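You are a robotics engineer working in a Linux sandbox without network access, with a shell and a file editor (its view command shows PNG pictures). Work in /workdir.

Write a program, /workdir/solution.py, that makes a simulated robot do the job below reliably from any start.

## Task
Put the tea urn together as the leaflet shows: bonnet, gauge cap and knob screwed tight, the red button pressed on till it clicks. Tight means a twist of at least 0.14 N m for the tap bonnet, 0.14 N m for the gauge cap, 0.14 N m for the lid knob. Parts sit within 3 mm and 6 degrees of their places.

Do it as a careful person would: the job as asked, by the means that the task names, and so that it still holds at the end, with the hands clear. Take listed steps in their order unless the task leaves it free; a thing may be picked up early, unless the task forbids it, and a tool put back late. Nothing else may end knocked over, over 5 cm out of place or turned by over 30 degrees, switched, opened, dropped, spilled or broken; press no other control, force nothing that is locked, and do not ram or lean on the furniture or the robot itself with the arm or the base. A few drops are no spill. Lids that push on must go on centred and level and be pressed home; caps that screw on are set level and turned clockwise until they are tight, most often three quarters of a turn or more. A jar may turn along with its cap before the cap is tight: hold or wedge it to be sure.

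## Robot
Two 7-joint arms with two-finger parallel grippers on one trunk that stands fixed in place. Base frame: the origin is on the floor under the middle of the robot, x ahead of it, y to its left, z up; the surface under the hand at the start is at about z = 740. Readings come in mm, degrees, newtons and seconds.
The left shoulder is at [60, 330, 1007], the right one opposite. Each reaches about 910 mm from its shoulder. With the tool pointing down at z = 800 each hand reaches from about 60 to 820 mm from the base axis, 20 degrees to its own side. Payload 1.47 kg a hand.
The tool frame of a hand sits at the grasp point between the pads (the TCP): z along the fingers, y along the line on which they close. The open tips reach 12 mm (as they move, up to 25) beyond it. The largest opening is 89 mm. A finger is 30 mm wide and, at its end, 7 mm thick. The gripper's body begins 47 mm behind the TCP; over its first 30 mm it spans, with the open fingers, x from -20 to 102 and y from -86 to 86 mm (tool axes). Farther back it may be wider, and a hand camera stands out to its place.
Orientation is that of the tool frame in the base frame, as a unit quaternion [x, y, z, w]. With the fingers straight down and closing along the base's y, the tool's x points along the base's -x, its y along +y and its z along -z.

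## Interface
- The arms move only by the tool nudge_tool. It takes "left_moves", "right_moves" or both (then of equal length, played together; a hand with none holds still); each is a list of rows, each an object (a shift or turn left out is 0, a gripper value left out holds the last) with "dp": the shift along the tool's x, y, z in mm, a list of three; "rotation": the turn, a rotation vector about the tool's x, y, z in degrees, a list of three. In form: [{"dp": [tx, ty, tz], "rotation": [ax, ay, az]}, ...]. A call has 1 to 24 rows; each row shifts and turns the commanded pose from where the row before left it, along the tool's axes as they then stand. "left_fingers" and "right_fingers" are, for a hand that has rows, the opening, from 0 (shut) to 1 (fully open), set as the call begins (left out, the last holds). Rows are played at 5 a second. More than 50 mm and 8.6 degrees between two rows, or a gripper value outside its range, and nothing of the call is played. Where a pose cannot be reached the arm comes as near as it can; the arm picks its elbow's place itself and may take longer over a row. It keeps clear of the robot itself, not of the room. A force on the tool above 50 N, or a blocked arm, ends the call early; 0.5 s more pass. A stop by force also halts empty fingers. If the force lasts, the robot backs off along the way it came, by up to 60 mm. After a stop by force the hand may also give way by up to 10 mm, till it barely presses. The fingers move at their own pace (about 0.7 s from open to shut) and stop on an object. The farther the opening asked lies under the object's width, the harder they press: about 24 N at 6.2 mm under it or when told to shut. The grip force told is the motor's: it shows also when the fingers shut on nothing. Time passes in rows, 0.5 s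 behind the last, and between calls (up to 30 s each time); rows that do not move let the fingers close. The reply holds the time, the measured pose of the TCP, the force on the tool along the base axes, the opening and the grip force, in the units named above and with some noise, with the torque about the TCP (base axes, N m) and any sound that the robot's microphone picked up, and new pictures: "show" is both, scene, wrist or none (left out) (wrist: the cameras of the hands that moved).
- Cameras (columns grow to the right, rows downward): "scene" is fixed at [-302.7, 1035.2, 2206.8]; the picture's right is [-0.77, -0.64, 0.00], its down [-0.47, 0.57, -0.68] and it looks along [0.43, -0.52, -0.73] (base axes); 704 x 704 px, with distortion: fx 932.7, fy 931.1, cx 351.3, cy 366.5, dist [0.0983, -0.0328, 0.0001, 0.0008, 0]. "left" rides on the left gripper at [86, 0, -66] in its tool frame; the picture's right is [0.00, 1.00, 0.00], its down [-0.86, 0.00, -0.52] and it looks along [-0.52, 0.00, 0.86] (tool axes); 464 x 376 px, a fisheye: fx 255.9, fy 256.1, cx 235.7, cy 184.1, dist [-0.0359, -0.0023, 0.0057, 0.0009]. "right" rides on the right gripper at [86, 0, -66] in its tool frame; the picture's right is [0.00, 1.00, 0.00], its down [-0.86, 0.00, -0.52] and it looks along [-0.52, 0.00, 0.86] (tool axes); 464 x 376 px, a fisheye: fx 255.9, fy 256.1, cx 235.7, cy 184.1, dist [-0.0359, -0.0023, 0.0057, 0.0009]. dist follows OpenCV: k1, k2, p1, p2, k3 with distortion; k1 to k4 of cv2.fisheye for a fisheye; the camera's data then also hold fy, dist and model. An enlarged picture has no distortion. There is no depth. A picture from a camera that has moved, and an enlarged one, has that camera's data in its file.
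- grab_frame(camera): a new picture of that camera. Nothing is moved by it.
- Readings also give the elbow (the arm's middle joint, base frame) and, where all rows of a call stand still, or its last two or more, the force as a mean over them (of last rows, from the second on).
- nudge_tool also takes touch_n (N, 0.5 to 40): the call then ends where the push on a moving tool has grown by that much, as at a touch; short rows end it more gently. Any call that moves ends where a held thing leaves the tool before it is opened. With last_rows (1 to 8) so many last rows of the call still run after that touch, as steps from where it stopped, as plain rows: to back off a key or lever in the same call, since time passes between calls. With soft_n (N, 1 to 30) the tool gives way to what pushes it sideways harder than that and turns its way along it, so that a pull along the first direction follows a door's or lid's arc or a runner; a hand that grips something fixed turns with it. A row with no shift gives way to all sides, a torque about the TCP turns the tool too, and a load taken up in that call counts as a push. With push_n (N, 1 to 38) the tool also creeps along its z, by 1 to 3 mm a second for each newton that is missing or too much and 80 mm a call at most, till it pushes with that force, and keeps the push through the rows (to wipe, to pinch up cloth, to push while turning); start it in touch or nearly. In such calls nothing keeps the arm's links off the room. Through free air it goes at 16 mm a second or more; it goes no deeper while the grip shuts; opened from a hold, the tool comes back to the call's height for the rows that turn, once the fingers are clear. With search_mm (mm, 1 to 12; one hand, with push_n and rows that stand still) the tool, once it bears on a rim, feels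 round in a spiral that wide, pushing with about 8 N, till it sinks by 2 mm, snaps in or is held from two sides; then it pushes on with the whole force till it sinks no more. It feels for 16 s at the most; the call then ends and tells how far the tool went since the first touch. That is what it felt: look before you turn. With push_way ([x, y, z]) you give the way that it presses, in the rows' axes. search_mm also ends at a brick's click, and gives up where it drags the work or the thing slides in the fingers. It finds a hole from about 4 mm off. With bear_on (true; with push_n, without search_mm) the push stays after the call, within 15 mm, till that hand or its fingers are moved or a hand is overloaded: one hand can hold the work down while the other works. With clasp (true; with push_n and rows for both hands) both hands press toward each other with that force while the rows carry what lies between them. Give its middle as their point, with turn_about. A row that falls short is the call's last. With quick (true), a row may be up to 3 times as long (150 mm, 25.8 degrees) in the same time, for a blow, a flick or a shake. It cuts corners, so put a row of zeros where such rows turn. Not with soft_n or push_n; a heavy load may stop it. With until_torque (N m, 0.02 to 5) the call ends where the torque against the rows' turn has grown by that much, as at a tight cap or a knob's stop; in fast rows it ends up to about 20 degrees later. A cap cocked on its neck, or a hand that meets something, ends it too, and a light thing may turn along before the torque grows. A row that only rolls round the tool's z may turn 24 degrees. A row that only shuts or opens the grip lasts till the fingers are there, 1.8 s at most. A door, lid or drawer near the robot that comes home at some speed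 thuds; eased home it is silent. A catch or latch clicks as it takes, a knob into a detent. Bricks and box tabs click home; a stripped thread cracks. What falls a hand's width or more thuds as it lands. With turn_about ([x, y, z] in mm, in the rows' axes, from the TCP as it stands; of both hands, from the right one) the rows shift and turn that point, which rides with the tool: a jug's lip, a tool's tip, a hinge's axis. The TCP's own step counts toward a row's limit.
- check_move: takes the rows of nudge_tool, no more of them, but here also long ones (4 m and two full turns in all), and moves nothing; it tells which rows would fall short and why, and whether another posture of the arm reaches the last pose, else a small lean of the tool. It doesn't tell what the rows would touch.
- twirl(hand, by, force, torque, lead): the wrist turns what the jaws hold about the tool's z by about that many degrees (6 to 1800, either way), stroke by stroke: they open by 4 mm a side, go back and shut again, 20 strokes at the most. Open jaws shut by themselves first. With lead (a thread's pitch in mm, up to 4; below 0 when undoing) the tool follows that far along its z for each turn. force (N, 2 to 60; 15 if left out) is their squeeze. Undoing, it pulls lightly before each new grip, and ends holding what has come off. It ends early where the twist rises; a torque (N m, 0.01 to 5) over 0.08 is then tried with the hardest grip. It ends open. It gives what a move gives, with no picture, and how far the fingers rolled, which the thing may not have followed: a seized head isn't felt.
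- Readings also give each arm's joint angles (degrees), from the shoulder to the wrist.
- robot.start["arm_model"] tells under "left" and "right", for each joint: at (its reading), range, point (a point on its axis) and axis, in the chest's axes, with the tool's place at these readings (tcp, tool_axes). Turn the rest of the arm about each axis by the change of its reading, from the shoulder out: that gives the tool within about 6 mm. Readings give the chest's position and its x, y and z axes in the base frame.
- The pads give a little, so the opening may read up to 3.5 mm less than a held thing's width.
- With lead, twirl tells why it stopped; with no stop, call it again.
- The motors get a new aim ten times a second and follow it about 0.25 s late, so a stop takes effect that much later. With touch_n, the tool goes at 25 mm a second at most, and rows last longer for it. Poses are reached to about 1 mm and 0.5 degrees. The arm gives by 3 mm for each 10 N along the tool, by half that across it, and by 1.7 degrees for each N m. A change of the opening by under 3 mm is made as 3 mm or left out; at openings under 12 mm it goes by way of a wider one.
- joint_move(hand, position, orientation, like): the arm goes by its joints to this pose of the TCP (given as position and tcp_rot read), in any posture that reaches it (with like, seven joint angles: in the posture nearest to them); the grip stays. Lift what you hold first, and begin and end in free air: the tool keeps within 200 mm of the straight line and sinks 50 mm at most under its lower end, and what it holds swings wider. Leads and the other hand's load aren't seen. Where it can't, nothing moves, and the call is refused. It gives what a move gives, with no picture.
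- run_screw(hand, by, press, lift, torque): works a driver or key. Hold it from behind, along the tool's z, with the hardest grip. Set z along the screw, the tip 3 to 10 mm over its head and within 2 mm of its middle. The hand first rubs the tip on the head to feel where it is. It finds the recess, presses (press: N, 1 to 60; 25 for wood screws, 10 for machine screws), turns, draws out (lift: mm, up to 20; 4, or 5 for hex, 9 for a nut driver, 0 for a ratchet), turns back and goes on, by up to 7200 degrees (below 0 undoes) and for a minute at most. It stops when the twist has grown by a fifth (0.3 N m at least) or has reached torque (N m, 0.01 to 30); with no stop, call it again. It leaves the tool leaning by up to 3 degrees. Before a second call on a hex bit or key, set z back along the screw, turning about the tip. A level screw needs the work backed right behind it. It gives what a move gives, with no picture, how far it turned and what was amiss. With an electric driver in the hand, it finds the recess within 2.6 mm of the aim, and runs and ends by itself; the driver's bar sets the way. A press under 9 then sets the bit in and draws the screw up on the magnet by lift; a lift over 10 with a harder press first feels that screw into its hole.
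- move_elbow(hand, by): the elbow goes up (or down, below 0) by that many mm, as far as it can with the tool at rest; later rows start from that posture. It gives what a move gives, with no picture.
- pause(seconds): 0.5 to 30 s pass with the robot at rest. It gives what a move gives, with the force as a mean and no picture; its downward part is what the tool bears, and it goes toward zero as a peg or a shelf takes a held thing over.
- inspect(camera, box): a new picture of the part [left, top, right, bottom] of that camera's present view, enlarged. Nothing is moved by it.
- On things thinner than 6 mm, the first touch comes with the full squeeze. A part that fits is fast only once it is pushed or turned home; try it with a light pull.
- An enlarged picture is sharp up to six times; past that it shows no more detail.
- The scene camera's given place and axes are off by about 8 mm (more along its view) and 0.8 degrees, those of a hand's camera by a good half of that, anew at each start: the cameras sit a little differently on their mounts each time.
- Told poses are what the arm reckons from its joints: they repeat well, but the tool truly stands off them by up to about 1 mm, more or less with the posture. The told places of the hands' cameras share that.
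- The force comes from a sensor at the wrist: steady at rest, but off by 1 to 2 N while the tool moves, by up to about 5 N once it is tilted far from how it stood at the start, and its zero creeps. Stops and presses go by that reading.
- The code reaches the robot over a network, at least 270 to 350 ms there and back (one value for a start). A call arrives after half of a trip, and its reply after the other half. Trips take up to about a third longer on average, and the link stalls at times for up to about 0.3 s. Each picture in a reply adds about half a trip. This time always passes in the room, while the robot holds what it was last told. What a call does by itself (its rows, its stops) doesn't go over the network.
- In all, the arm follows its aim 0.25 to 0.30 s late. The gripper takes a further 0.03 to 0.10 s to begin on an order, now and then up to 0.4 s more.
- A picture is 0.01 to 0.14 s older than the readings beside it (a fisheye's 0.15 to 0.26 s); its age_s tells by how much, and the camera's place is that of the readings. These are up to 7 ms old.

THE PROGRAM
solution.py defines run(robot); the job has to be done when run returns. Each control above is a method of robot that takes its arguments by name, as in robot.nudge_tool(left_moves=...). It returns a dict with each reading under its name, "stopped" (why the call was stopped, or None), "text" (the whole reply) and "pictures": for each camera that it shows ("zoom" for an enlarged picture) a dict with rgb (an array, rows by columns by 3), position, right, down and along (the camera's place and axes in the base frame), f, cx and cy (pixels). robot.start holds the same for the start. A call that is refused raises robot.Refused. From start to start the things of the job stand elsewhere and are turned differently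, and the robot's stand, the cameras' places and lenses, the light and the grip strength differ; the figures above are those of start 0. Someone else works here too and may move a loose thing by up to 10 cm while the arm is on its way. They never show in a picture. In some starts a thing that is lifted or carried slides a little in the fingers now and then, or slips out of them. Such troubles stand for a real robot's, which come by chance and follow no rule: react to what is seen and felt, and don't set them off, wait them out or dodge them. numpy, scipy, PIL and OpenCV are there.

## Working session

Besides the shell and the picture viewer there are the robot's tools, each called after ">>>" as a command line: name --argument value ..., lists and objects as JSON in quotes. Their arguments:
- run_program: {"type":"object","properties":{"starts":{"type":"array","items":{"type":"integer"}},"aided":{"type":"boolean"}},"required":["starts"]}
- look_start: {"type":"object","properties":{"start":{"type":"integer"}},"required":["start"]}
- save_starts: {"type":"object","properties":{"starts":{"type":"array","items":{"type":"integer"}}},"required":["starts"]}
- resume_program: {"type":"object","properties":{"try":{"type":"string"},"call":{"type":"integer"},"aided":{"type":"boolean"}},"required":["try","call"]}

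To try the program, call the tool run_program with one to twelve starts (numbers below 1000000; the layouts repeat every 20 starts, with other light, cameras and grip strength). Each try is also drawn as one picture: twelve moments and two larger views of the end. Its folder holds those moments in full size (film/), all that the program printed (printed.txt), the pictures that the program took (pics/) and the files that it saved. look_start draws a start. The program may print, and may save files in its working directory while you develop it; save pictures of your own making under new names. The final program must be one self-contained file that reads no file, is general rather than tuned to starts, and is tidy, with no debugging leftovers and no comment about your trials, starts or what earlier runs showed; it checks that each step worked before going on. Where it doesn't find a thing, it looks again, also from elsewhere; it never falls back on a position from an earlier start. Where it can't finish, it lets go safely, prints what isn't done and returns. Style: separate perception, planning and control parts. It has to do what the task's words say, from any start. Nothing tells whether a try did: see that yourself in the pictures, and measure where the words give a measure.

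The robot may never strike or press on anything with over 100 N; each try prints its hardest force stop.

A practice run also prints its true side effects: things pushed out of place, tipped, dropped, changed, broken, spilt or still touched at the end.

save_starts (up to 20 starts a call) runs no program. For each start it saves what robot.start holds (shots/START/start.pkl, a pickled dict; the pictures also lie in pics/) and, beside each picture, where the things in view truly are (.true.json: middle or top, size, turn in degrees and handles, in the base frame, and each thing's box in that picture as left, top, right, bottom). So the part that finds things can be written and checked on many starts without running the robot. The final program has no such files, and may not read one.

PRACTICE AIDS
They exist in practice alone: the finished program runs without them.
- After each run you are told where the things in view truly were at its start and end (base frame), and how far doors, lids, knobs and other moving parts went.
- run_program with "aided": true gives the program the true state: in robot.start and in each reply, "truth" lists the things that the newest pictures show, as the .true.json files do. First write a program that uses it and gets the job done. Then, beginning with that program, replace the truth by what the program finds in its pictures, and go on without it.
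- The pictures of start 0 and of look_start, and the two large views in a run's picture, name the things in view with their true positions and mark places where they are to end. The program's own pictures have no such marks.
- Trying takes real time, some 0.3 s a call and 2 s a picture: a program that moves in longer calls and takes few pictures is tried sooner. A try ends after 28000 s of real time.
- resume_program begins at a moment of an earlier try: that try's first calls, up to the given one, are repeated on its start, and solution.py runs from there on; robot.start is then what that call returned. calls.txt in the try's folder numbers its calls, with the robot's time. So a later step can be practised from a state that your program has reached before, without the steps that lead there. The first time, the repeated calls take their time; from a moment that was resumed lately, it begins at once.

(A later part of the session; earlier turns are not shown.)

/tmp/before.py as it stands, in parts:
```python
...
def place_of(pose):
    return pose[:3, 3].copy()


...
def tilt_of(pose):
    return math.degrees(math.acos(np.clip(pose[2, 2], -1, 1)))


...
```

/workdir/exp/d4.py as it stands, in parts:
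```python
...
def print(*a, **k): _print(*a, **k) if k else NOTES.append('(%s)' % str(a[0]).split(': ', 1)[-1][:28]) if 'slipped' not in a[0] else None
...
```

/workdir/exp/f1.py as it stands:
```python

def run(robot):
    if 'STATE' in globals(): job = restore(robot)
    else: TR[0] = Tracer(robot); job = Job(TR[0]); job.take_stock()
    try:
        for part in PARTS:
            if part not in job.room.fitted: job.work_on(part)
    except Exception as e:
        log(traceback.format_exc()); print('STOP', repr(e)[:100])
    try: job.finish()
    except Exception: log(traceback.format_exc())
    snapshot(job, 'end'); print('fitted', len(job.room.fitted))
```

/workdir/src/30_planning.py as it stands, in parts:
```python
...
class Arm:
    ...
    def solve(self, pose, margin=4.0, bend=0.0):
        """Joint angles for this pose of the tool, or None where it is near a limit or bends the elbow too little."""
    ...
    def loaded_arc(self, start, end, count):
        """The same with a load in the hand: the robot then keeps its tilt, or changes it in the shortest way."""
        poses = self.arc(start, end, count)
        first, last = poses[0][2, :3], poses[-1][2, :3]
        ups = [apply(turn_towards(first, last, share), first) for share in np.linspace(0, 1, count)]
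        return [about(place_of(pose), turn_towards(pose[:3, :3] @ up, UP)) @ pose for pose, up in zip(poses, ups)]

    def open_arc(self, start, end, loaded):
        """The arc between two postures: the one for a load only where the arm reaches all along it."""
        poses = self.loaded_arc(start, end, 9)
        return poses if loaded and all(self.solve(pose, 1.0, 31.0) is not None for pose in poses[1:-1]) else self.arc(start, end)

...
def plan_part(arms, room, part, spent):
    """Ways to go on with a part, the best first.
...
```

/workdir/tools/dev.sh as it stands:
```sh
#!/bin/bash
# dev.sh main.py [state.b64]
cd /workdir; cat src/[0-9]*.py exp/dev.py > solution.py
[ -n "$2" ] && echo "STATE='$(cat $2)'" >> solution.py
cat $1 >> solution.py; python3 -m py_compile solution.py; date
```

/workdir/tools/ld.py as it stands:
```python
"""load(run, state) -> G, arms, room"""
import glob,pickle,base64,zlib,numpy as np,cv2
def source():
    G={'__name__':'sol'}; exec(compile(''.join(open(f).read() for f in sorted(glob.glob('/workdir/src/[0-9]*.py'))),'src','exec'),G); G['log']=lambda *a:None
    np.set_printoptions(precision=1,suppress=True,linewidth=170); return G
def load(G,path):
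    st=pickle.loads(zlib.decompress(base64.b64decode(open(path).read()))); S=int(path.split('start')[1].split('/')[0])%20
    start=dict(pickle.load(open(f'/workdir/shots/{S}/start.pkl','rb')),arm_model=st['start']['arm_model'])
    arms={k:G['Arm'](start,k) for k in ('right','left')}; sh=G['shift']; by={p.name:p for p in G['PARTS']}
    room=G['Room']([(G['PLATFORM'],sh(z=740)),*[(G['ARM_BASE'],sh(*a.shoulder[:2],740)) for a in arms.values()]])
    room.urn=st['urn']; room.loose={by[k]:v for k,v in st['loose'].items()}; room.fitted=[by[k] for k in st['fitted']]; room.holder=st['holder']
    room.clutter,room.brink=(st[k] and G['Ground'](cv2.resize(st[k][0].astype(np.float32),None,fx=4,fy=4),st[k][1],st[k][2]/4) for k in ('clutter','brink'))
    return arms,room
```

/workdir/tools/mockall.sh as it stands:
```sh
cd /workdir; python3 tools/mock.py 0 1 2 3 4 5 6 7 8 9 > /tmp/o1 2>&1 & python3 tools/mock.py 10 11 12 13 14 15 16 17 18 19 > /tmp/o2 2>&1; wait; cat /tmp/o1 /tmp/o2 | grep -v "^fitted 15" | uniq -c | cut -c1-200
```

```bash
cd /workdir; grep -c "REFUSED" runs/02[57]_*/log.txt runs/030_*/log.txt runs/031_*/log.txt | grep -v ":0" | head -20; sed -n 905,925p runs/027_start74/log.txt | cut -c1-200; ls runs/035_start94/state*; cat > /tmp/t1.py <<'EOF'
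import sys,glob; sys.path.insert(0,'/workdir/tools')
from ld import *
G=source(); arms,room=load(G,glob.glob('/workdir/runs/035_start94/state_*lid_knob.b64')[0]); globals().update({k:v for k,v in G.items() if not k.startswith('__')})
arm=arms['left']; a=np.array([18.8,41.5,-1.6,45.5,21.4,80.1,121.4]); b=np.array([30.75,39.85,0,41.6,-1.62,94.68,21.86])
for p,q in zip(arm.loaded_arc(a,b,9),arm.open_arc(a,b,True)): print(place_of(p),arm.solve(p,1.0),'|',round(tilt_of(q)),arm.solve(q,1.0))
import time
for spent in range(4):
    t=time.time(); print(spent,[(p.side,round(p.risk),round(p.cost),p.final,place_of(p.release)) for p in plan_part(arms,room,LID_KNOB,spent)],time.time()-t)
EOF
timeout 300 python3 /tmp/t1.py
```

```text
runs/025_start52/log.txt:1
runs/025_start54/log.txt:2
runs/025_start55/log.txt:3
runs/025_start60/log.txt:1
runs/025_start61/log.txt:5
runs/027_start66/log.txt:1
runs/027_start74/log.txt:3
runs/027_start75/log.txt:1
runs/030_start80/log.txt:1
runs/030_start81/log.txt:5
runs/031_start20/log.txt:3
runs/031_start21/log.txt:2
runs/031_start31/log.txt:3
#585 1094s nudge l 1  p [744.9  25.2 879.4] yaw -75.2 f [ 0.5 -0.9  1.8] m [ 0.22  0.1  -0.02] gap 56.0 0.1 
#586 1095s nudge l 1  p [745.   25.6 852. ] yaw -75.1 f [ 1.  -0.7  1. ] m [ 0.16  0.14 -0.05] gap 56.0 0.0 
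#587 1097s nudge l 1  p [744.7  24.9 822.7] yaw -75.3 f [ 0.4 -0.9  1.8] m [ 0.22  0.08 -0.02] gap 56.0 0.0 
#588 grab_frame left 
   fit 92 at [745.37  24.97 740.  ] d [0.37 0.47 0.  ] [0. 0. 0.] sup 0.78
#589 1101s nudge l 12 {'touch_n': 4.0} p [745.5  25.6 773.1] yaw -75.3 f [ 0.4 -0.5  1.6] m [ 0.15  0.09 -0.02] gap 56.0 0.0 
#590 1103s nudge l 1 {'left_fingers': 0.0} p [745.5  25.7 773.3] yaw -75.3 f [ 0.4 -0.6  2. ] m [ 0.18  0.08 -0.02] gap 35.1 25.0 
   gap 35.1 25.0 [ 0.4 -0.6  2. ]
#591 1104s nudge l 4  p [745.4  26.2 823.7] yaw -75.3 f [ 0.6 -0.6  1.6] m [ 0.19  0.1  -0.03] gap 35.1 25.0 
   carrying None
#592 1106s nudge l 1  p [745.2  25.9 850.3] yaw -75.3 f [ 0.2 -0.5  1.7] m [ 0.17  0.06 -0.02] gap 35.1 24.3 
#593 1108s nudge l 1  p [745.3  26.1 880.1] yaw -75.1 f [ 0.  -0.6  2.2] m [0.2  0.03 0.  ] gap 35.1 24.9 
#594 1109s nudge l 1  p [745.6  26.2 908.5] yaw -75.1 f [ 0.3 -0.6  2.2] m [ 0.22  0.08 -0.02] gap 35.1 25.3 
#595 1110s nudge l 1  p [744.7  25.9 936.9] yaw -75.1 f [ 0.3 -0.6  2. ] m [ 0.18  0.07 -0.02] gap 35.1 25.0 
#596 1111s nudge l 1  p [745.4  26.8 966. ] yaw -75.1 f [-0.4 -0.9  3. ] m [ 0.29 -0.01  0.03] gap 35.1 24.9 
#597 1113s nudge l 1  p [730.4  29.9 992.5] yaw -75.1 f [ 0.2 -0.7  1.5] m [ 0.2   0.05 -0.01] gap 35.1 24.8 
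#598 1115s nudge l 1  p [ 730.3   29.3 1022.8] yaw -75.1 f [ 0.4 -0.8  1.3] m [ 0.19  0.08 -0.02] gap 34.8 24.6 
#599 1116s nudge l 1  p [ 716.3   32.9 1047.6] yaw -74.8 f [ 0.4 -1.   0.4] m [ 0.2   0.06 -0.01] gap 34.8 24.9 
#600 1117s pause l 0 {'seconds': 0.5} p [ 716.1   32.7 1050.7] yaw -75.1 f [ 0.5 -1.   1.8] m [ 0.25  0.09 -0.02] gap 34.8 25.0 
#601 1118s nudge l 1  p [ 701.9   36.7 1077.3] yaw -74.8 f [ 0.6 -0.5  0. ] m [ 0.1   0.11 -0.03] gap 34.8 25.0 
#602 1120s pause l 0 {'seconds': 0.5} p [ 701.6   36.4 1079.6] yaw -75.1 f [ 0.5 -0.8  1.5] m [ 0.2   0.1  -0.02] gap 34.8 25.0 
runs/035_start94/state_070_drip_pan.b64
runs/035_start94/state_070_surveyed.b64
runs/035_start94/state_1067_end.b64
runs/035_start94/state_119_surveyed.b64
runs/035_start94/state_165_drip_grid.b64
runs/035_start94/state_196_tap_plunger.b64
runs/035_start94/state_218_tap_spring.b64
runs/035_start94/state_251_tap_bonnet.b64
runs/035_start94/state_329_red_tap_button.b64
runs/035_start94/state_370_gauge_tube.b64
runs/035_start94/state_391_gauge_cap.b64
runs/035_start94/state_449_pump_stem.b64
runs/035_start94/state_473_leaf_basket.b64
runs/035_start94/state_496_white_filter_disc.b64
runs/035_start94/state_518_water_spreader.b64
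runs/035_start94/state_540_sealing_ring.b64
runs/035_start94/state_564_urn_lid.b64
runs/035_start94/state_584_lid_knob.b64
[ 701.3   37.6 1077.6] [ 18.1  41.5   0.   45.6  20.3  79.9 121.8] | 156 [ 18.1  41.5   0.   45.6  20.3  79.9 121.8]
[ 690.    30.7 1076.6] None | 159 [ 19.7  41.3   0.   45.1  17.5  81.8 109.3]
[ 679.1   24.8 1076. ] None | 162 [21.2 41.   0.  44.6 14.8 83.6 96.8]
[ 668.4   19.8 1076. ] None | 165 [22.8 40.8  0.  44.1 12.1 85.5 84.3]
[ 658.1   15.5 1076.5] None | 167 [24.4 40.6  0.  43.6  9.3 87.3 71.8]
[ 648.2   12.  1077.6] None | 170 [26.  40.4  0.  43.1  6.6 89.1 59.3]
[ 638.6    9.2 1079.4] None | 173 [27.6 40.2  0.  42.7  3.9 91.  46.8]
[ 629.3    7.  1081.7] None | 175 [29.2 40.   0.  42.2  1.1 92.8 34.3]
[ 620.3    5.3 1084.7] [30.7 39.8  0.  41.7 -1.6 94.6 21.9] | 176 [30.7 39.8  0.  41.7 -1.6 94.6 21.9]
0 [('left', 10, 31, True, array([ 558.2,   -1.4, 1044.3]))] 1.6733038425445557
1 [('left', 10, 31, True, array([ 558.2,   -1.4, 1044.3])), ('left', 8, 30, False, array([458.9, 200.3, 772.8])), ('left', 9, 27, False, array([461.1, 199.7, 772.8])), ('left', 10, 39, False, array([455.6, 201.2, 772.8])), ('left', 10, 36, False, array([464.4, 198.8, 772.8]))] 10.030094146728516
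2 [('left', 10, 31, True, array([ 558.2,   -1.4, 1044.3])), ('left', 8, 30, False, array([458.9, 200.3, 772.8])), ('left', 9, 27, False, array([461.1, 199.7, 772.8])), ('left', 10, 39, False, array([455.6, 201.2, 772.8])), ('left', 10, 36, False, array([464.4, 198.8, 772.8]))] 10.32192063331604
3 [('left', 10, 31, True, array([ 558.2,   -1.4, 1044.3])), ('left', 8, 30, False, array([458.9, 200.3, 772.8])), ('left', 9, 27, False, array([461.1, 199.7, 772.8])), ('left', 10, 39, False, array([455.6, 201.2, 772.8])), ('left', 10, 36, False, array([464.4, 198.8, 772.8]))] 9.967503786087036
```

```bash
cd /workdir; bash tools/dev.sh exp/f1.py; timeout 550 bash tools/mockall.sh 2>&1 | tail -n 50 | cut -c1-160
```

```text
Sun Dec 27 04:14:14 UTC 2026
      1 mock 0 done 1125 s, 592 calls, cpu 29
      1 UNREACHABLE right [ 467.1 -322.7 1130. ] None
      1 mock 1 done 1093 s, 611 calls, cpu 32
      1 mock 2 done 1033 s, 553 calls, cpu 20
      1 mock 3 done 1134 s, 611 calls, cpu 27
      1 UNREACHABLE right [ 412.37 -339.3  1130.  ] None
      1 mock 4 done 1057 s, 548 calls, cpu 18
      1 mock 5 done 1089 s, 559 calls, cpu 20
      1 mock 6 done 1102 s, 577 calls, cpu 22
      1 mock 7 done 1029 s, 541 calls, cpu 19
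      1 mock 8 done 991 s, 526 calls, cpu 24
      1 mock 9 done 1119 s, 583 calls, cpu 20
      1 mock 10 done 1101 s, 574 calls, cpu 19
      1 mock 11 done 1132 s, 594 calls, cpu 19
      1 mock 12 done 1009 s, 536 calls, cpu 18
      1 mock 13 done 1109 s, 584 calls, cpu 30
      1 mock 14 done 1159 s, 634 calls, cpu 32
      1 mock 15 done 1154 s, 629 calls, cpu 37
      1 mock 16 done 1009 s, 541 calls, cpu 22
      1 mock 17 done 1063 s, 567 calls, cpu 23
      1 mock 18 done 1150 s, 584 calls, cpu 22
      1 mock 19 done 1053 s, 562 calls, cpu 20
```

```bash
cd /workdir; cat src/20_perception.py
```

```text
# ======================================================================================
# Perception: fitting the models' edges to pictures
# ======================================================================================

def edge_field(image, floor):
    """The direction of the edge at each pixel, its angle doubled; about 1 long where the edge is clear."""
    dx, dy = (cv2.Sobel(image, cv2.CV_32F, *order, scale=1 / 8) for order in ((1, 0), (0, 1)))
    xx, yy, xy = ((a * b).sum(axis=2) for a, b in ((dx, dx), (dy, dy), (dx, dy)))
    return np.dstack([yy - xx, -2 * xy]) / (xx + yy + floor ** 2)[..., None]


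def doubled(directions):
    """Directions in a plane, in the form in which an edge field holds them."""
    x, y = unit(directions).T
    return np.stack([x * x - y * y, 2 * x * y], axis=1)


class View:
    """One picture with its camera."""

    def __init__(self, picture, place, mount, blockers=()):
        self.rgb = picture["rgb"]
        self.fisheye = picture.get("model") == "fisheye"
        self.focal = np.array([picture["f"], picture.get("fy", picture["f"])])
        self.centre = np.array([picture["cx"], picture["cy"]])
        self.bend = picture.get("dist")
        self.told = shift(*place)
        self.told[:3, :3] = Rotation.from_matrix(np.stack([picture[k] for k in ("right", "down", "along")], 1)).as_matrix()
        self.pose = self.told @ mount
        self.blockers = list(blockers)
        self.grain = 1.0 if self.fisheye else 1.6
        self.image = cv2.GaussianBlur(np.sqrt(self.rgb.astype(np.float32) * 255), (0, 0), 0.75 * self.grain)
        steps = np.linalg.norm(self.image[:, 1:] - self.image[:, :-1], axis=2)
        self.noise = max(float(np.percentile(steps, 35)), 0.3)
        self.blurs = {}

    def blurred_edges(self, blur):
        if blur not in self.blurs:
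            self.blurs[blur] = cv2.GaussianBlur(edge_field(self.image, 3 * self.noise), (0, 0), blur)
        return self.blurs[blur]

    def pixels(self, points):
        """Where points given in the camera's frame show."""
        if self.fisheye:
            off = np.hypot(points[..., 0], points[..., 1]) + 1e-9
            angle = np.arctan2(off, points[..., 2])
            flat = points[..., :2] * (angle * np.polyval([*self.bend[::-1], 1], angle ** 2) / off)[..., None]
        else:
            flat = points[..., :2] / np.maximum(points[..., 2:], 1.0)
        return flat * self.focal + self.centre

    def project(self, points):
        return self.pixels(apply(inverse(self.pose), points))

    def inside(self, pixels, margin=3):
        height, width = self.rgb.shape[:2]
        within = (pixels > margin).all(-1) & (pixels < (width - 1 - margin, height - 1 - margin)).all(-1)
        return within & (np.linalg.norm(pixels - self.centre, axis=-1) < 250) if self.fisheye else within

    def tint(self):
        """Each pixel's brightness, redness and blueness, counted from those of the blue table."""
        red, green, blue = cv2.split(np.log(cv2.GaussianBlur(self.rgb.astype(np.float32), (0, 0), 1.0) + 4))
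        tint = np.dstack([green, red - green, blue - green])
        return tint - np.median(tint[abs(blue - red - np.percentile(blue - red, 88)) < 0.08], axis=0)

    def clear(self):
        """One for the pixels in which no blocker shows, else zero."""
        mask = np.ones(self.rgb.shape[:2], np.float32)
        for shape, pose in self.blockers:
            for solid in shape.solids:
                points = apply(inverse(self.pose) @ pose, solid.skin(15))
                points = points[unit(points)[:, 2] > 0.3]
                if len(points):
                    cv2.fillConvexPoly(mask, cv2.convexHull(self.pixels(points).astype(np.int32)), 0)
        return cv2.erode(mask, np.ones((5, 5), np.uint8))

    def edge_points(self, shape, pose):
        """The shape's edge points, in its own frame, that this view should show."""
        eye = apply(inverse(pose), place_of(self.pose))
        rows = shape.outline(eye)
        rows = rows[self.inside(self.project(apply(pose, rows[:, :3])))]
        for blocker, where in [(shape, pose), *self.blockers]:
            back = inverse(where)
            rows = rows[~blocker.hides(apply(back @ pose, rows[:, :3]), apply(back, place_of(self.pose)))]
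        return rows

    def nearest_edges(self, pixels, normals, reach):
        """How far along each normal the best edge lies, and how far it stands out of the noise."""
        offsets = np.arange(-reach - 1, reach + 1.01, 0.5) * self.grain
        spots = (pixels[:, None] + normals[:, None] * offsets[:, None]).astype(np.float32)
        along = np.stack([-normals[:, 1], normals[:, 0]], 1)[:, None].astype(np.float32) * self.grain
        profile = sum(cv2.remap(self.image, spots + k * along, None, cv2.INTER_CUBIC, borderMode=cv2.BORDER_REPLICATE)
                      for k in (-1, 0, 1)) / 3
        slope = np.linalg.norm(profile[:, 2:] - profile[:, :-2], axis=2) / self.grain
        before, here, after, offsets = slope[:, :-2], slope[:, 1:-1], slope[:, 2:], offsets[2:-2]
        merit = here * (here >= after) * (here > before) * np.exp(-0.5 * (offsets / (0.6 * reach * self.grain)) ** 2)
        best = np.arange(len(pixels)), merit.argmax(axis=1)
        fine = 0.25 * (before[best] - after[best]) / np.minimum(before[best] - 2 * here[best] + after[best], -1e-6)
        found = merit[best] > 0
        return (offsets[best[1]] / self.grain + fine) * found, here[best] * found / self.noise


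@dataclass
class Fit:
    values: np.ndarray
    support: float   # the share of the edge points that lie on an edge in the picture
    count: int = 0

    @property
    def merit(self):
        return self.count * (self.support - 0.5)


def fit_edges(sightings, model, spread, values, reaches):
    """Finds the values for which the shapes' edges lie on the edges in the pictures.

    Sightings are pairs of view and shape. model(values) sets the views' poses, if it has a say in
    them, and gives each shape's pose. The values are expected within their spread around zero.
    """
    def project(trial, ahead=0.0):
        return [view.project(apply(pose, rows[:, :3] + ahead * rows[:, 3:])) / view.grain
                for (view, _), pose, rows in zip(sightings, model(trial), edges)]

    for reach in reaches:
        edges = [view.edge_points(shape, pose) for (view, shape), pose in zip(sightings, model(values))]
        if sum(map(len, edges)) < 12:
            return Fit(values, 0.0)
        pixels = project(values)
        normals = [unit(ahead - here)[:, ::-1] * (1, -1) for here, ahead in zip(pixels, project(values, 0.1))]
        found = [view.nearest_edges(here * view.grain, normal, reach)
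                 for (view, _), here, normal in zip(sightings, pixels, normals) if len(here)]
        offsets, strengths = (np.concatenate(column) for column in zip(*found))
        pixels, normals = np.vstack(pixels), np.vstack(normals)
        slopes = np.stack([((np.vstack(project(values + step)) - pixels) * normals).sum(1) / 0.01
                           for step in 0.01 * np.eye(len(values))], axis=1)
        trust = np.clip(strengths / 3 - 0.6, 0, 1)
        step = np.zeros(len(values))
        for _ in range(6):
            misses = offsets - slopes @ step
            weights = trust / (1 + (misses / (0.25 * reach)) ** 2) ** 2
            normal_matrix = slopes.T @ (slopes * weights[:, None]) + np.diag(spread ** -2)
            step = np.linalg.solve(normal_matrix, slopes.T @ (weights * offsets) - values / spread ** 2)
        values = values + step
    model(values)
    return Fit(values, float(np.mean(trust * (abs(misses) < 0.6 * reach))), len(trust))


def sweep(view, shape, model, spread, grid, blur):
    """For each row of the grid, in spreads, how well the shape's edges run along edges in the picture."""
    pose = model(0 * spread)
    rows = view.edge_points(shape, pose)
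    if len(rows) < 12:
        return np.zeros(len(grid))
    pixels = view.project(apply(pose, rows[:, :3]))
    ways = doubled(view.project(apply(pose, rows[:, :3] + 0.1 * rows[:, 3:])) - pixels)
    slopes = np.stack([view.project(apply(model(values), rows[:, :3])) - pixels for values in np.diag(spread)])
    spots = (pixels + np.tensordot(grid, slopes, 1)).astype(np.float32)
    return (cv2.remap(view.blurred_edges(blur), spots, None, cv2.INTER_LINEAR) * ways).sum(axis=2).mean(axis=1)


def scan(view, shape, model, spread):
    """Of a grid of values, the ones at which most of the shape's edges run along edges in the picture."""
    points = view.edge_points(shape, model(0 * spread))[:, :3]
    if len(points) < 12:
        return 0 * spread
    pixels = view.project(apply(model(0 * spread), points))
    spans = np.array([norm(view.project(apply(model(values), points)) - pixels) for values in np.diag(spread)])
    spans, step = spans / math.sqrt(len(points)), 1.5 * view.grain
    while np.prod(2 * (3 * spans // step) + 1) > 9000:
        step *= 1.1
    grid = np.array(list(itertools.product(*(np.arange(-(3 * span // step), 3 * span // step + 1) * step / span for span in spans))))
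    scores = sweep(view, shape, model, spread, grid, step / 2)
    return grid[np.argmax(scores / max(scores.max(), 1e-3) - 0.02 * (grid ** 2).sum(axis=1))] * spread


def refine(views, shape, pose, spread, pivot=(0, 0, 0)):
    """Fits a shape's pose and tells the share of its edges that show.

    The spread tells how far it may shift along its own axes and turn about them, at the pivot.
    """
    free = np.flatnonzero(spread)
    spread = np.array(spread, float)[free]

    def moved(values):
        return pose @ about(pivot, nudge(np.eye(6)[free].T @ values))

    fit = fit_edges([(view, shape) for view in views], lambda values: [moved(values)] * len(views), spread,
                    scan(views[0], shape, moved, spread), (6, 4, 3, 2, 1.5))
    return moved(fit.values), fit.support


# Brightness, redness and blueness of surfaces, counted from the table's.
PALETTE = {"table": (0, 0, 0), "grey": (0.1, 0.2, -0.18), "black": (-0.6, 0.18, -0.15),
           "red": (-0.5, 1.1, -0.2), "blue": (-0.3, -0.3, 0.3), "green": (0, 0, -0.9)}


def likeness(tint, colour):
    """How sure it is that a tint is of this colour rather than of another one."""
    odds = {name: np.exp(-np.linalg.norm((tint - values) * (0.4, 1, 1), axis=-1) / 0.05) for name, values in PALETTE.items()}
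    return odds[colour] / sum(odds.values())


class Chart:
    """Several views, laid onto level planes over a patch of the table."""

    def __init__(self, views, low, high, step):
        self.views, self.step = views, step
        self.x, self.y = (np.arange(low[i], high[i], 4 * step)[:, None] + step * np.arange(4) for i in range(2))
        self.nodes = np.meshgrid(self.x.mean(axis=1), self.y.mean(axis=1))
        self.x, self.y = self.x.ravel(), self.y.ravel()
        self.clears, self.tints = [view.clear() for view in views], [view.tint() for view in views]
        self.planes = {}

    def laid(self, layers, height):
        """For each view, its layer on the plane at this height, and how well it sees each spot."""
        nodes = np.dstack([*self.nodes, np.full_like(self.nodes[0], TABLE + height)])
        for view, layer, clear in zip(self.views, layers, self.clears):
            pixels = view.project(nodes)
            near = view.inside(pixels, 6) * np.minimum(1, 450 / np.linalg.norm(nodes - place_of(view.pose), axis=2)) ** 3
            pixels, near = (cv2.resize(coarse.astype(np.float32), None, fx=4, fy=4) for coarse in (pixels, near))
            flat, seen = (cv2.remap(image, pixels, None, cv2.INTER_LINEAR) for image in (layer, clear))
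            yield flat, (seen * near)[..., None]

    def edges(self, height):
        if height not in self.planes:
            total, count = 0.0, 0.15
            for view, (flat, weight) in zip(self.views, self.laid([view.image for view in self.views], height)):
                total, count = total + weight * edge_field(flat, 4 * view.noise), count + weight
            self.planes[height] = total / count
        return self.planes[height]

    def mean(self, layers, height):
        total, count = 0.0, 0.02
        for flat, weight in self.laid(layers, height):
            total, count = total + weight * flat.reshape(*weight.shape[:2], -1), count + weight
        return total / count

    @cached_property
    def bare(self):
        """Where at least one view shows the table itself."""
        return np.any([(np.linalg.norm(flat[..., 1:], axis=2) < 0.1) & (weight[..., 0] > 0.1)
                       for flat, weight in self.laid(self.tints, 0)], axis=0)

    def cover(self, height):
        """For each spot on the plane at this height, the share of the views that show something other than the table."""
        return self.mean([(np.linalg.norm(tint[..., 1:], axis=2) > 0.07).astype(np.float32) for tint in self.tints], height)[..., 0]

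    def busyness(self):
        """For each spot just over the table, how clearly the views show an edge there."""
        return self.mean([np.linalg.norm(edge_field(view.image, 4 * view.noise), axis=2) for view in self.views], 10)[..., 0]

    def backdrop(self, things):
        """What newcomers show against later on: the table's cover, its edges, and where these things stand."""
        return self.cover(6), cv2.GaussianBlur(self.busyness(), (0, 0), 1), self.footprints(things, 6)

    def patches(self, gain, near):
        """The middles of the patches that have a high gain, those first that are clear and near this point."""
        new = cv2.morphologyEx((gain > 0.2).astype(np.uint8), cv2.MORPH_OPEN, np.ones((3, 3), np.uint8))
        count, labels = cv2.connectedComponents(cv2.morphologyEx(new, cv2.MORPH_CLOSE, np.ones((11, 11), np.uint8)))
        found = []
        for patch in (labels == number for number in range(1, count)):
            if gain[patch].max() > 0.4:
                column, row = cv2.minAreaRect(cv2.findNonZero(patch.astype(np.uint8)))[0]
                middle = np.array([self.x[0] + column * self.step, self.y[0] + row * self.step, TABLE])
                found.append((np.sum(gain[patch] ** 4) * math.exp(-norm((middle - near)[:2]) / 100), middle))
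        return [middle for _, middle in sorted(found, key=lambda pair: -pair[0])]

    def newcomers(self, backdrop, things, blockers, near):
        """Where something new shows in any way, even on top of these things, and where it covers the table between them."""
        cover, busyness, stood = backdrop
        taken, hidden = self.footprints(things, 3), self.footprints(blockers, 6)
        cover, busyness = (cv2.dilate(layer, np.ones((5, 5), np.uint8))
                           for layer in (np.minimum(cover, 1 - 0.55 * stood.astype(np.float32)), busyness * (taken | ~stood)))
        covered = (self.cover(6) - cover) * ~taken
        busier = cv2.GaussianBlur(self.busyness() - busyness, (0, 0), 2) * ~hidden
        return self.patches(np.maximum(covered, 2 * busier), near), self.patches(covered, near)

    def footprints(self, things, margin):
        """Where these things stand, with a margin round each."""
        mask = np.zeros(self.bare.shape, np.uint8)
        for solid, pose in ((solid, pose) for shape, pose in things for solid in shape.solids):
            cells = (apply(pose, solid.skin(8))[:, :2] - (self.x[0], self.y[0])) / self.step
            outline = cv2.convexHull(cells.astype(np.int32))
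            cv2.polylines(cv2.fillConvexPoly(mask, outline, 1), [outline], True, 1, int(2 * margin / self.step))
        return mask > 0

    def ground(self, covered):
        covered = covered.astype(np.uint8)
        outside, inside = (cv2.distanceTransform(mask, cv2.DIST_L2, 3) for mask in (1 - covered, covered))
        return Ground(np.minimum(outside - inside, 1000) * self.step, (self.x[0], self.y[0]), self.step)

    def unknown(self, things):
        """The ground that something other than these things covers, and the ground that is not on the table."""
        bare = cv2.morphologyEx(self.bare.astype(np.uint8), cv2.MORPH_OPEN, np.ones((15, 15), np.uint8))
        table = cv2.fillConvexPoly(0 * bare, cv2.convexHull(cv2.findNonZero(bare)), 1)
        covered = ((table > bare) & ~self.footprints(things, 25)).astype(np.uint8)
        return self.ground(cv2.morphologyEx(covered, cv2.MORPH_OPEN, np.ones((21, 21), np.uint8))), self.ground(1 - table)

    def gather(self, layer, offsets, weights):
        """For each spot, the weighted sum of the layer at these offsets from it."""
        cells = np.round(offsets[:, :2] / self.step).astype(int)
        half = abs(cells).max()
        kernel = np.zeros((2 * half + 1, 2 * half + 1), np.float32)
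        np.add.at(kernel, tuple((cells + half).T[::-1]), weights)
        return cv2.filter2D(layer.astype(np.float32), -1, kernel, borderType=cv2.BORDER_CONSTANT)

    def match(self, shape, yaw=0.0):
        """For each spot, how well the shape's level edges would fit if it stood there."""
        rows = shape.outline(500 * UP)
        rows = rows[(abs(rows[:, 5]) < 0.1) & ~shape.hides(rows[:, :3], 500 * UP)]
        places, ways = apply(turn(z=yaw), rows[:, :3]), doubled(apply(turn(z=yaw), rows[:, 3:])[:, :2])
        heights = np.round(places[:, 2])
        return sum(self.gather(self.edges(height)[..., i], places[heights == height], ways[heights == height, i])
                   for height in np.unique(heights) for i in range(2)) / len(rows)

    def spot(self, row, column):
        return shift(self.x[column], self.y[row], TABLE)

    def peaks(self, scores, count):
        """Rows and columns of the highest local peaks."""
        peaks = np.argwhere(scores >= cv2.dilate(scores, np.ones((15, 15), np.uint8)))
        return peaks[np.argsort(-scores[tuple(peaks.T)])[:count]]


def find_rim(views, low, high, step):
    """Where the urn stands, roughly."""
    chart = Chart(views, low, high, step)
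    return chart.spot(*chart.peaks(chart.match(RIM), 1)[0])


def rate_spots(chart, part):
    """For each spot, how well the part would fit there, and at which yaw."""
    scores, yaws = chart.match(part.sign), np.zeros(chart.bare.shape, np.uint8)
    for yaw in range(6, 180 if part.oblong else 90 if part.stands else 0, 6):
        match = chart.match(part.sign, yaw)
        yaws[match > scores], scores = yaw, np.maximum(match, scores)
    around = circle(np.hypot(*part.sign.skin()[:, :2].T).max() + 9, 0)
    scores *= np.minimum(1, 0.25 + chart.gather(chart.bare, around, 1 / len(around)))
    if part.colour:
        tint = cv2.GaussianBlur(chart.mean(chart.tints, 0.7 * part.height), (0, 0), 0.3 * part.radius / chart.step)
        scores *= 0.25 + 0.75 * likeness(tint, part.colour)
    elif part.sign.size < 20:   # too small for its edges alone: it also has to be a speck on the bare table
        speck = cv2.GaussianBlur(chart.cover(part.height / 2), (0, 0), 0.4 * part.radius / chart.step)
        scores = np.sqrt(np.maximum(scores, 0) * speck) * (1 - chart.gather(speck, 1.15 * around, 1 / len(around))) ** 2
    return scores.astype(np.float32), yaws


def share_out(chart, ratings):
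    """Gives each part one of the likely spots, each spot once. Tells the pose of its sign and its score."""
    spots, reach = [], int(12 / chart.step)
    for peak in itertools.chain(*zip(*(chart.peaks(scores, 8) for scores, _ in ratings.values()))):
        if all(norm(peak - spot) > 2 * reach for spot in spots):
            spots.append(peak)

    def best_near(scores, spot):
        low = np.maximum(spot - reach, 0)
        window = scores[low[0]:spot[0] + reach + 1, low[1]:spot[1] + reach + 1]
        return tuple(low + np.unravel_index(window.argmax(), window.shape))

    merits = np.array([[scores[best_near(scores, spot)] for spot in spots] for scores, _ in ratings.values()])
    for index, choice in zip(*linear_sum_assignment(-merits ** 2)):
        part, (scores, yaws) = list(ratings.items())[index]
        cell = best_near(scores, spots[choice])
        yield part, chart.spot(*cell) @ turn(z=float(yaws[cell])), scores[cell]


def find_parts(chart, parts, known, misses):
    """The poses of those parts that show, the large ones being looked for first.

    Known things cover their ground. Misses are pairs of a part and a place where it turned out not to be.
    """
    found, known = {}, list(known)
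    for large, least in (True, 0.35), (False, 0.2):
        ratings = {part: rate_spots(chart, part) for part in parts if (part.sign.size > 40) == large}
        for part, (scores, _) in ratings.items():
            scores[chart.footprints(known, 8)] = 0
            scores[chart.footprints([(SPRING, pose) for missed, pose in misses if missed is part], 8)] *= 0.6
        for part, pose, score in share_out(chart, ratings) if ratings else ():
            log('spot', part.name, '%.2f' % score, place_of(pose)[:2])
            if score > least:
                found[part] = pose @ shift(z=part.stands)
                known.append((part.sign, pose))
    return found


def calibrate(views, urn):
    """How a camera sits on its mount, and where the urn stands, from views of the urn from all sides."""
    def model(values):
        for view in views:
            view.pose = view.told @ nudge(values[:6])
        return [urn @ nudge([*values[6:8], 0, 0, 0, values[8]])] * len(views)

    def guess(depth):
        """First values, from where the rim shows in each view if the camera sits this much farther ahead."""
        start = depth * np.eye(9)[2]
        model(start)
        rims = [find_rim([view], place_of(urn) - 140, place_of(urn) + 140, 2.0) for view in views]
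        slopes = [np.hstack([-(inverse(urn) @ view.told)[:2, :3], np.zeros((2, 3)), np.eye(2, 3)]) for view in views]
        misses = [place_of(inverse(urn) @ rim)[:2] for rim in rims]
        return start + np.linalg.lstsq(np.vstack(slopes), np.concatenate(misses), rcond=0.05)[0]

    spread, fits = np.array([6, 6, 10, 0.6, 0.6, 0.6, 20, 20, 2]), []
    for depth in 0, -11, 11, -22, 22:
        fits.append(fit_edges([(view, URN) for view in views], model, spread, guess(depth), (14, 12, 10, 8, 6, 4, 3, 2, 1.5, 1.5)))
        log('   calfit', depth, fits[-1].values, '%.2f' % fits[-1].support)
        if fits[-1].support > 0.75:
            break
    fit = max(fits, key=lambda fit: fit.support)
    return nudge(fit.values[:6]), model(fit.values)[0], fit.support


def find_in_hand(view, part, expected, tool):
    """The pose of a held part, which may have slid or swivelled between the pads; None if it doesn't show."""
    pads = apply(inverse(expected) @ tool, (0, 0, 15))
    swivel = 1.0 * (part.oblong or abs(pads[1]) > 10)
    as_taken, support = refine([view], part.shape, expected, (1.5, 1.0, 0.3, 0.7, 1, swivel), pads)
    slid, more = refine([view], part.shape, expected, (3, 0.7, 3, 0, 5, 0), pads)
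    slid, more = refine([view], part.shape, slid, (1.0, 0.5, 1.0, 0.7, 2, swivel), pads)
    log('   inhand', part.name, '%.2f %.2f' % (support, more), place_of(inverse(expected) @ slid), rotation_of(inverse(expected) @ slid))
    if max(support, more) < 0.3:
        return None
    return slid if more > support + 0.12 else as_taken


def guess_lying(views, part, point, tilt, roll):
    """The three likeliest poses of a part that lies this way up, its middle near a point on the ground."""
    reach, guesses, chosen = np.full(2, 10 + 0.15 * part.shape.size), [], {}
    grid = np.array(list(itertools.product(np.linspace(-1, 1, 25), repeat=2)))
    blur = norm(np.diff(views[0].project([point, point + (*reach, 0)]), axis=0)) / 30
    for yaw in range(0, 360 if tilt % 180 or roll else 180 if part.oblong else 1, 6):
        pose = shift(*point) @ turn(z=yaw) @ part.lying(tilt, roll)
        scores = sum(sweep(view, part.all_round, lambda values: shift(*values) @ pose, reach, grid, blur) for view in views)
        guesses.append((scores.max(), yaw, shift(*reach * grid[scores.argmax()]) @ pose))
    for _, yaw, pose in sorted(guesses, key=lambda guess: -guess[0]):
        if all(abs(wrap(yaw - other)) > 25 for other in chosen):
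            chosen[yaw] = pose
    return list(chosen.values())[:3]


def fit_lying(views, part, guess):
    """Fits a part's pose in all six ways. Each view may be off by a little on its own."""
    def moved(values):
        return about(apply(guess, (0, 0, part.height / 2)), nudge(values)) @ guess

    def model(values):
        pose = moved(values)
        return [shift(*view.pose[:3, :2] @ aside) @ pose for view, aside in zip(views, values[6:].reshape(-1, 2))]

    spread = np.array([2, 2, 3, 6, 6, 6] + [0.3, 0.3] * len(views))
    fit = fit_edges([(view, part.all_round) for view in views], model, spread, 0 * spread, (10, 8, 6, 4, 3, 3))
    log('   lying', round(tilt_of(guess)), round(yaw_of(guess)), '%.0f %.2f' % (fit.merit, fit.support), fit.values)
    return moved(fit.values), fit


def best_lying(views, part, point, ways):
    """The best fit of a part that lies one of these ways up near this point on the ground."""
    for _ in range(3):
        fits = [fit_lying(views, part, guess) for way in ways for guess in guess_lying(views, part, point, *way)]
        pose, fit = max(fits, key=lambda pair: pair[1].merit)
        before, point = point, np.array([*apply(pose, (0, 0, part.height / 2))[:2], point[2]])
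        if norm(point - before) < (6 + 0.08 * part.shape.size if fit.support > 0.85 else 2):
            break
    return pose, fit


def find_lying(views, part, point):
    """The pose of a part that lies any way up near this point on the ground, and the share of its edges that show."""
    pose, fit = best_lying(views, part, point, [(tilt, 0) for tilt in (*part.tilts, *part.leans)])
    if fit.support < 0.85 and not part.leans:
        pose, fit = max((pose, fit), best_lying(views, part, point, part.propped), key=lambda pair: pair[1].merit)
    if pose[2, 2] > 0 and part.shape.size * norm(pose[:2, 2]) < 2.5:
        pose = shift(*place_of(pose)) @ turn(z=yaw_of(pose))
    lowest = apply(pose, part.skin)[:, 2].min() - TABLE
    log('   found', part.name, apply(pose, (0, 0, part.height / 2)), 'tilt %.0f low %.1f sup %.2f' % (tilt_of(pose), lowest, fit.support))
    return shift(z=-lowest * (abs(lowest) < 3)) @ pose, fit.support * (lowest > -3.5 and fit.count > 60)
```

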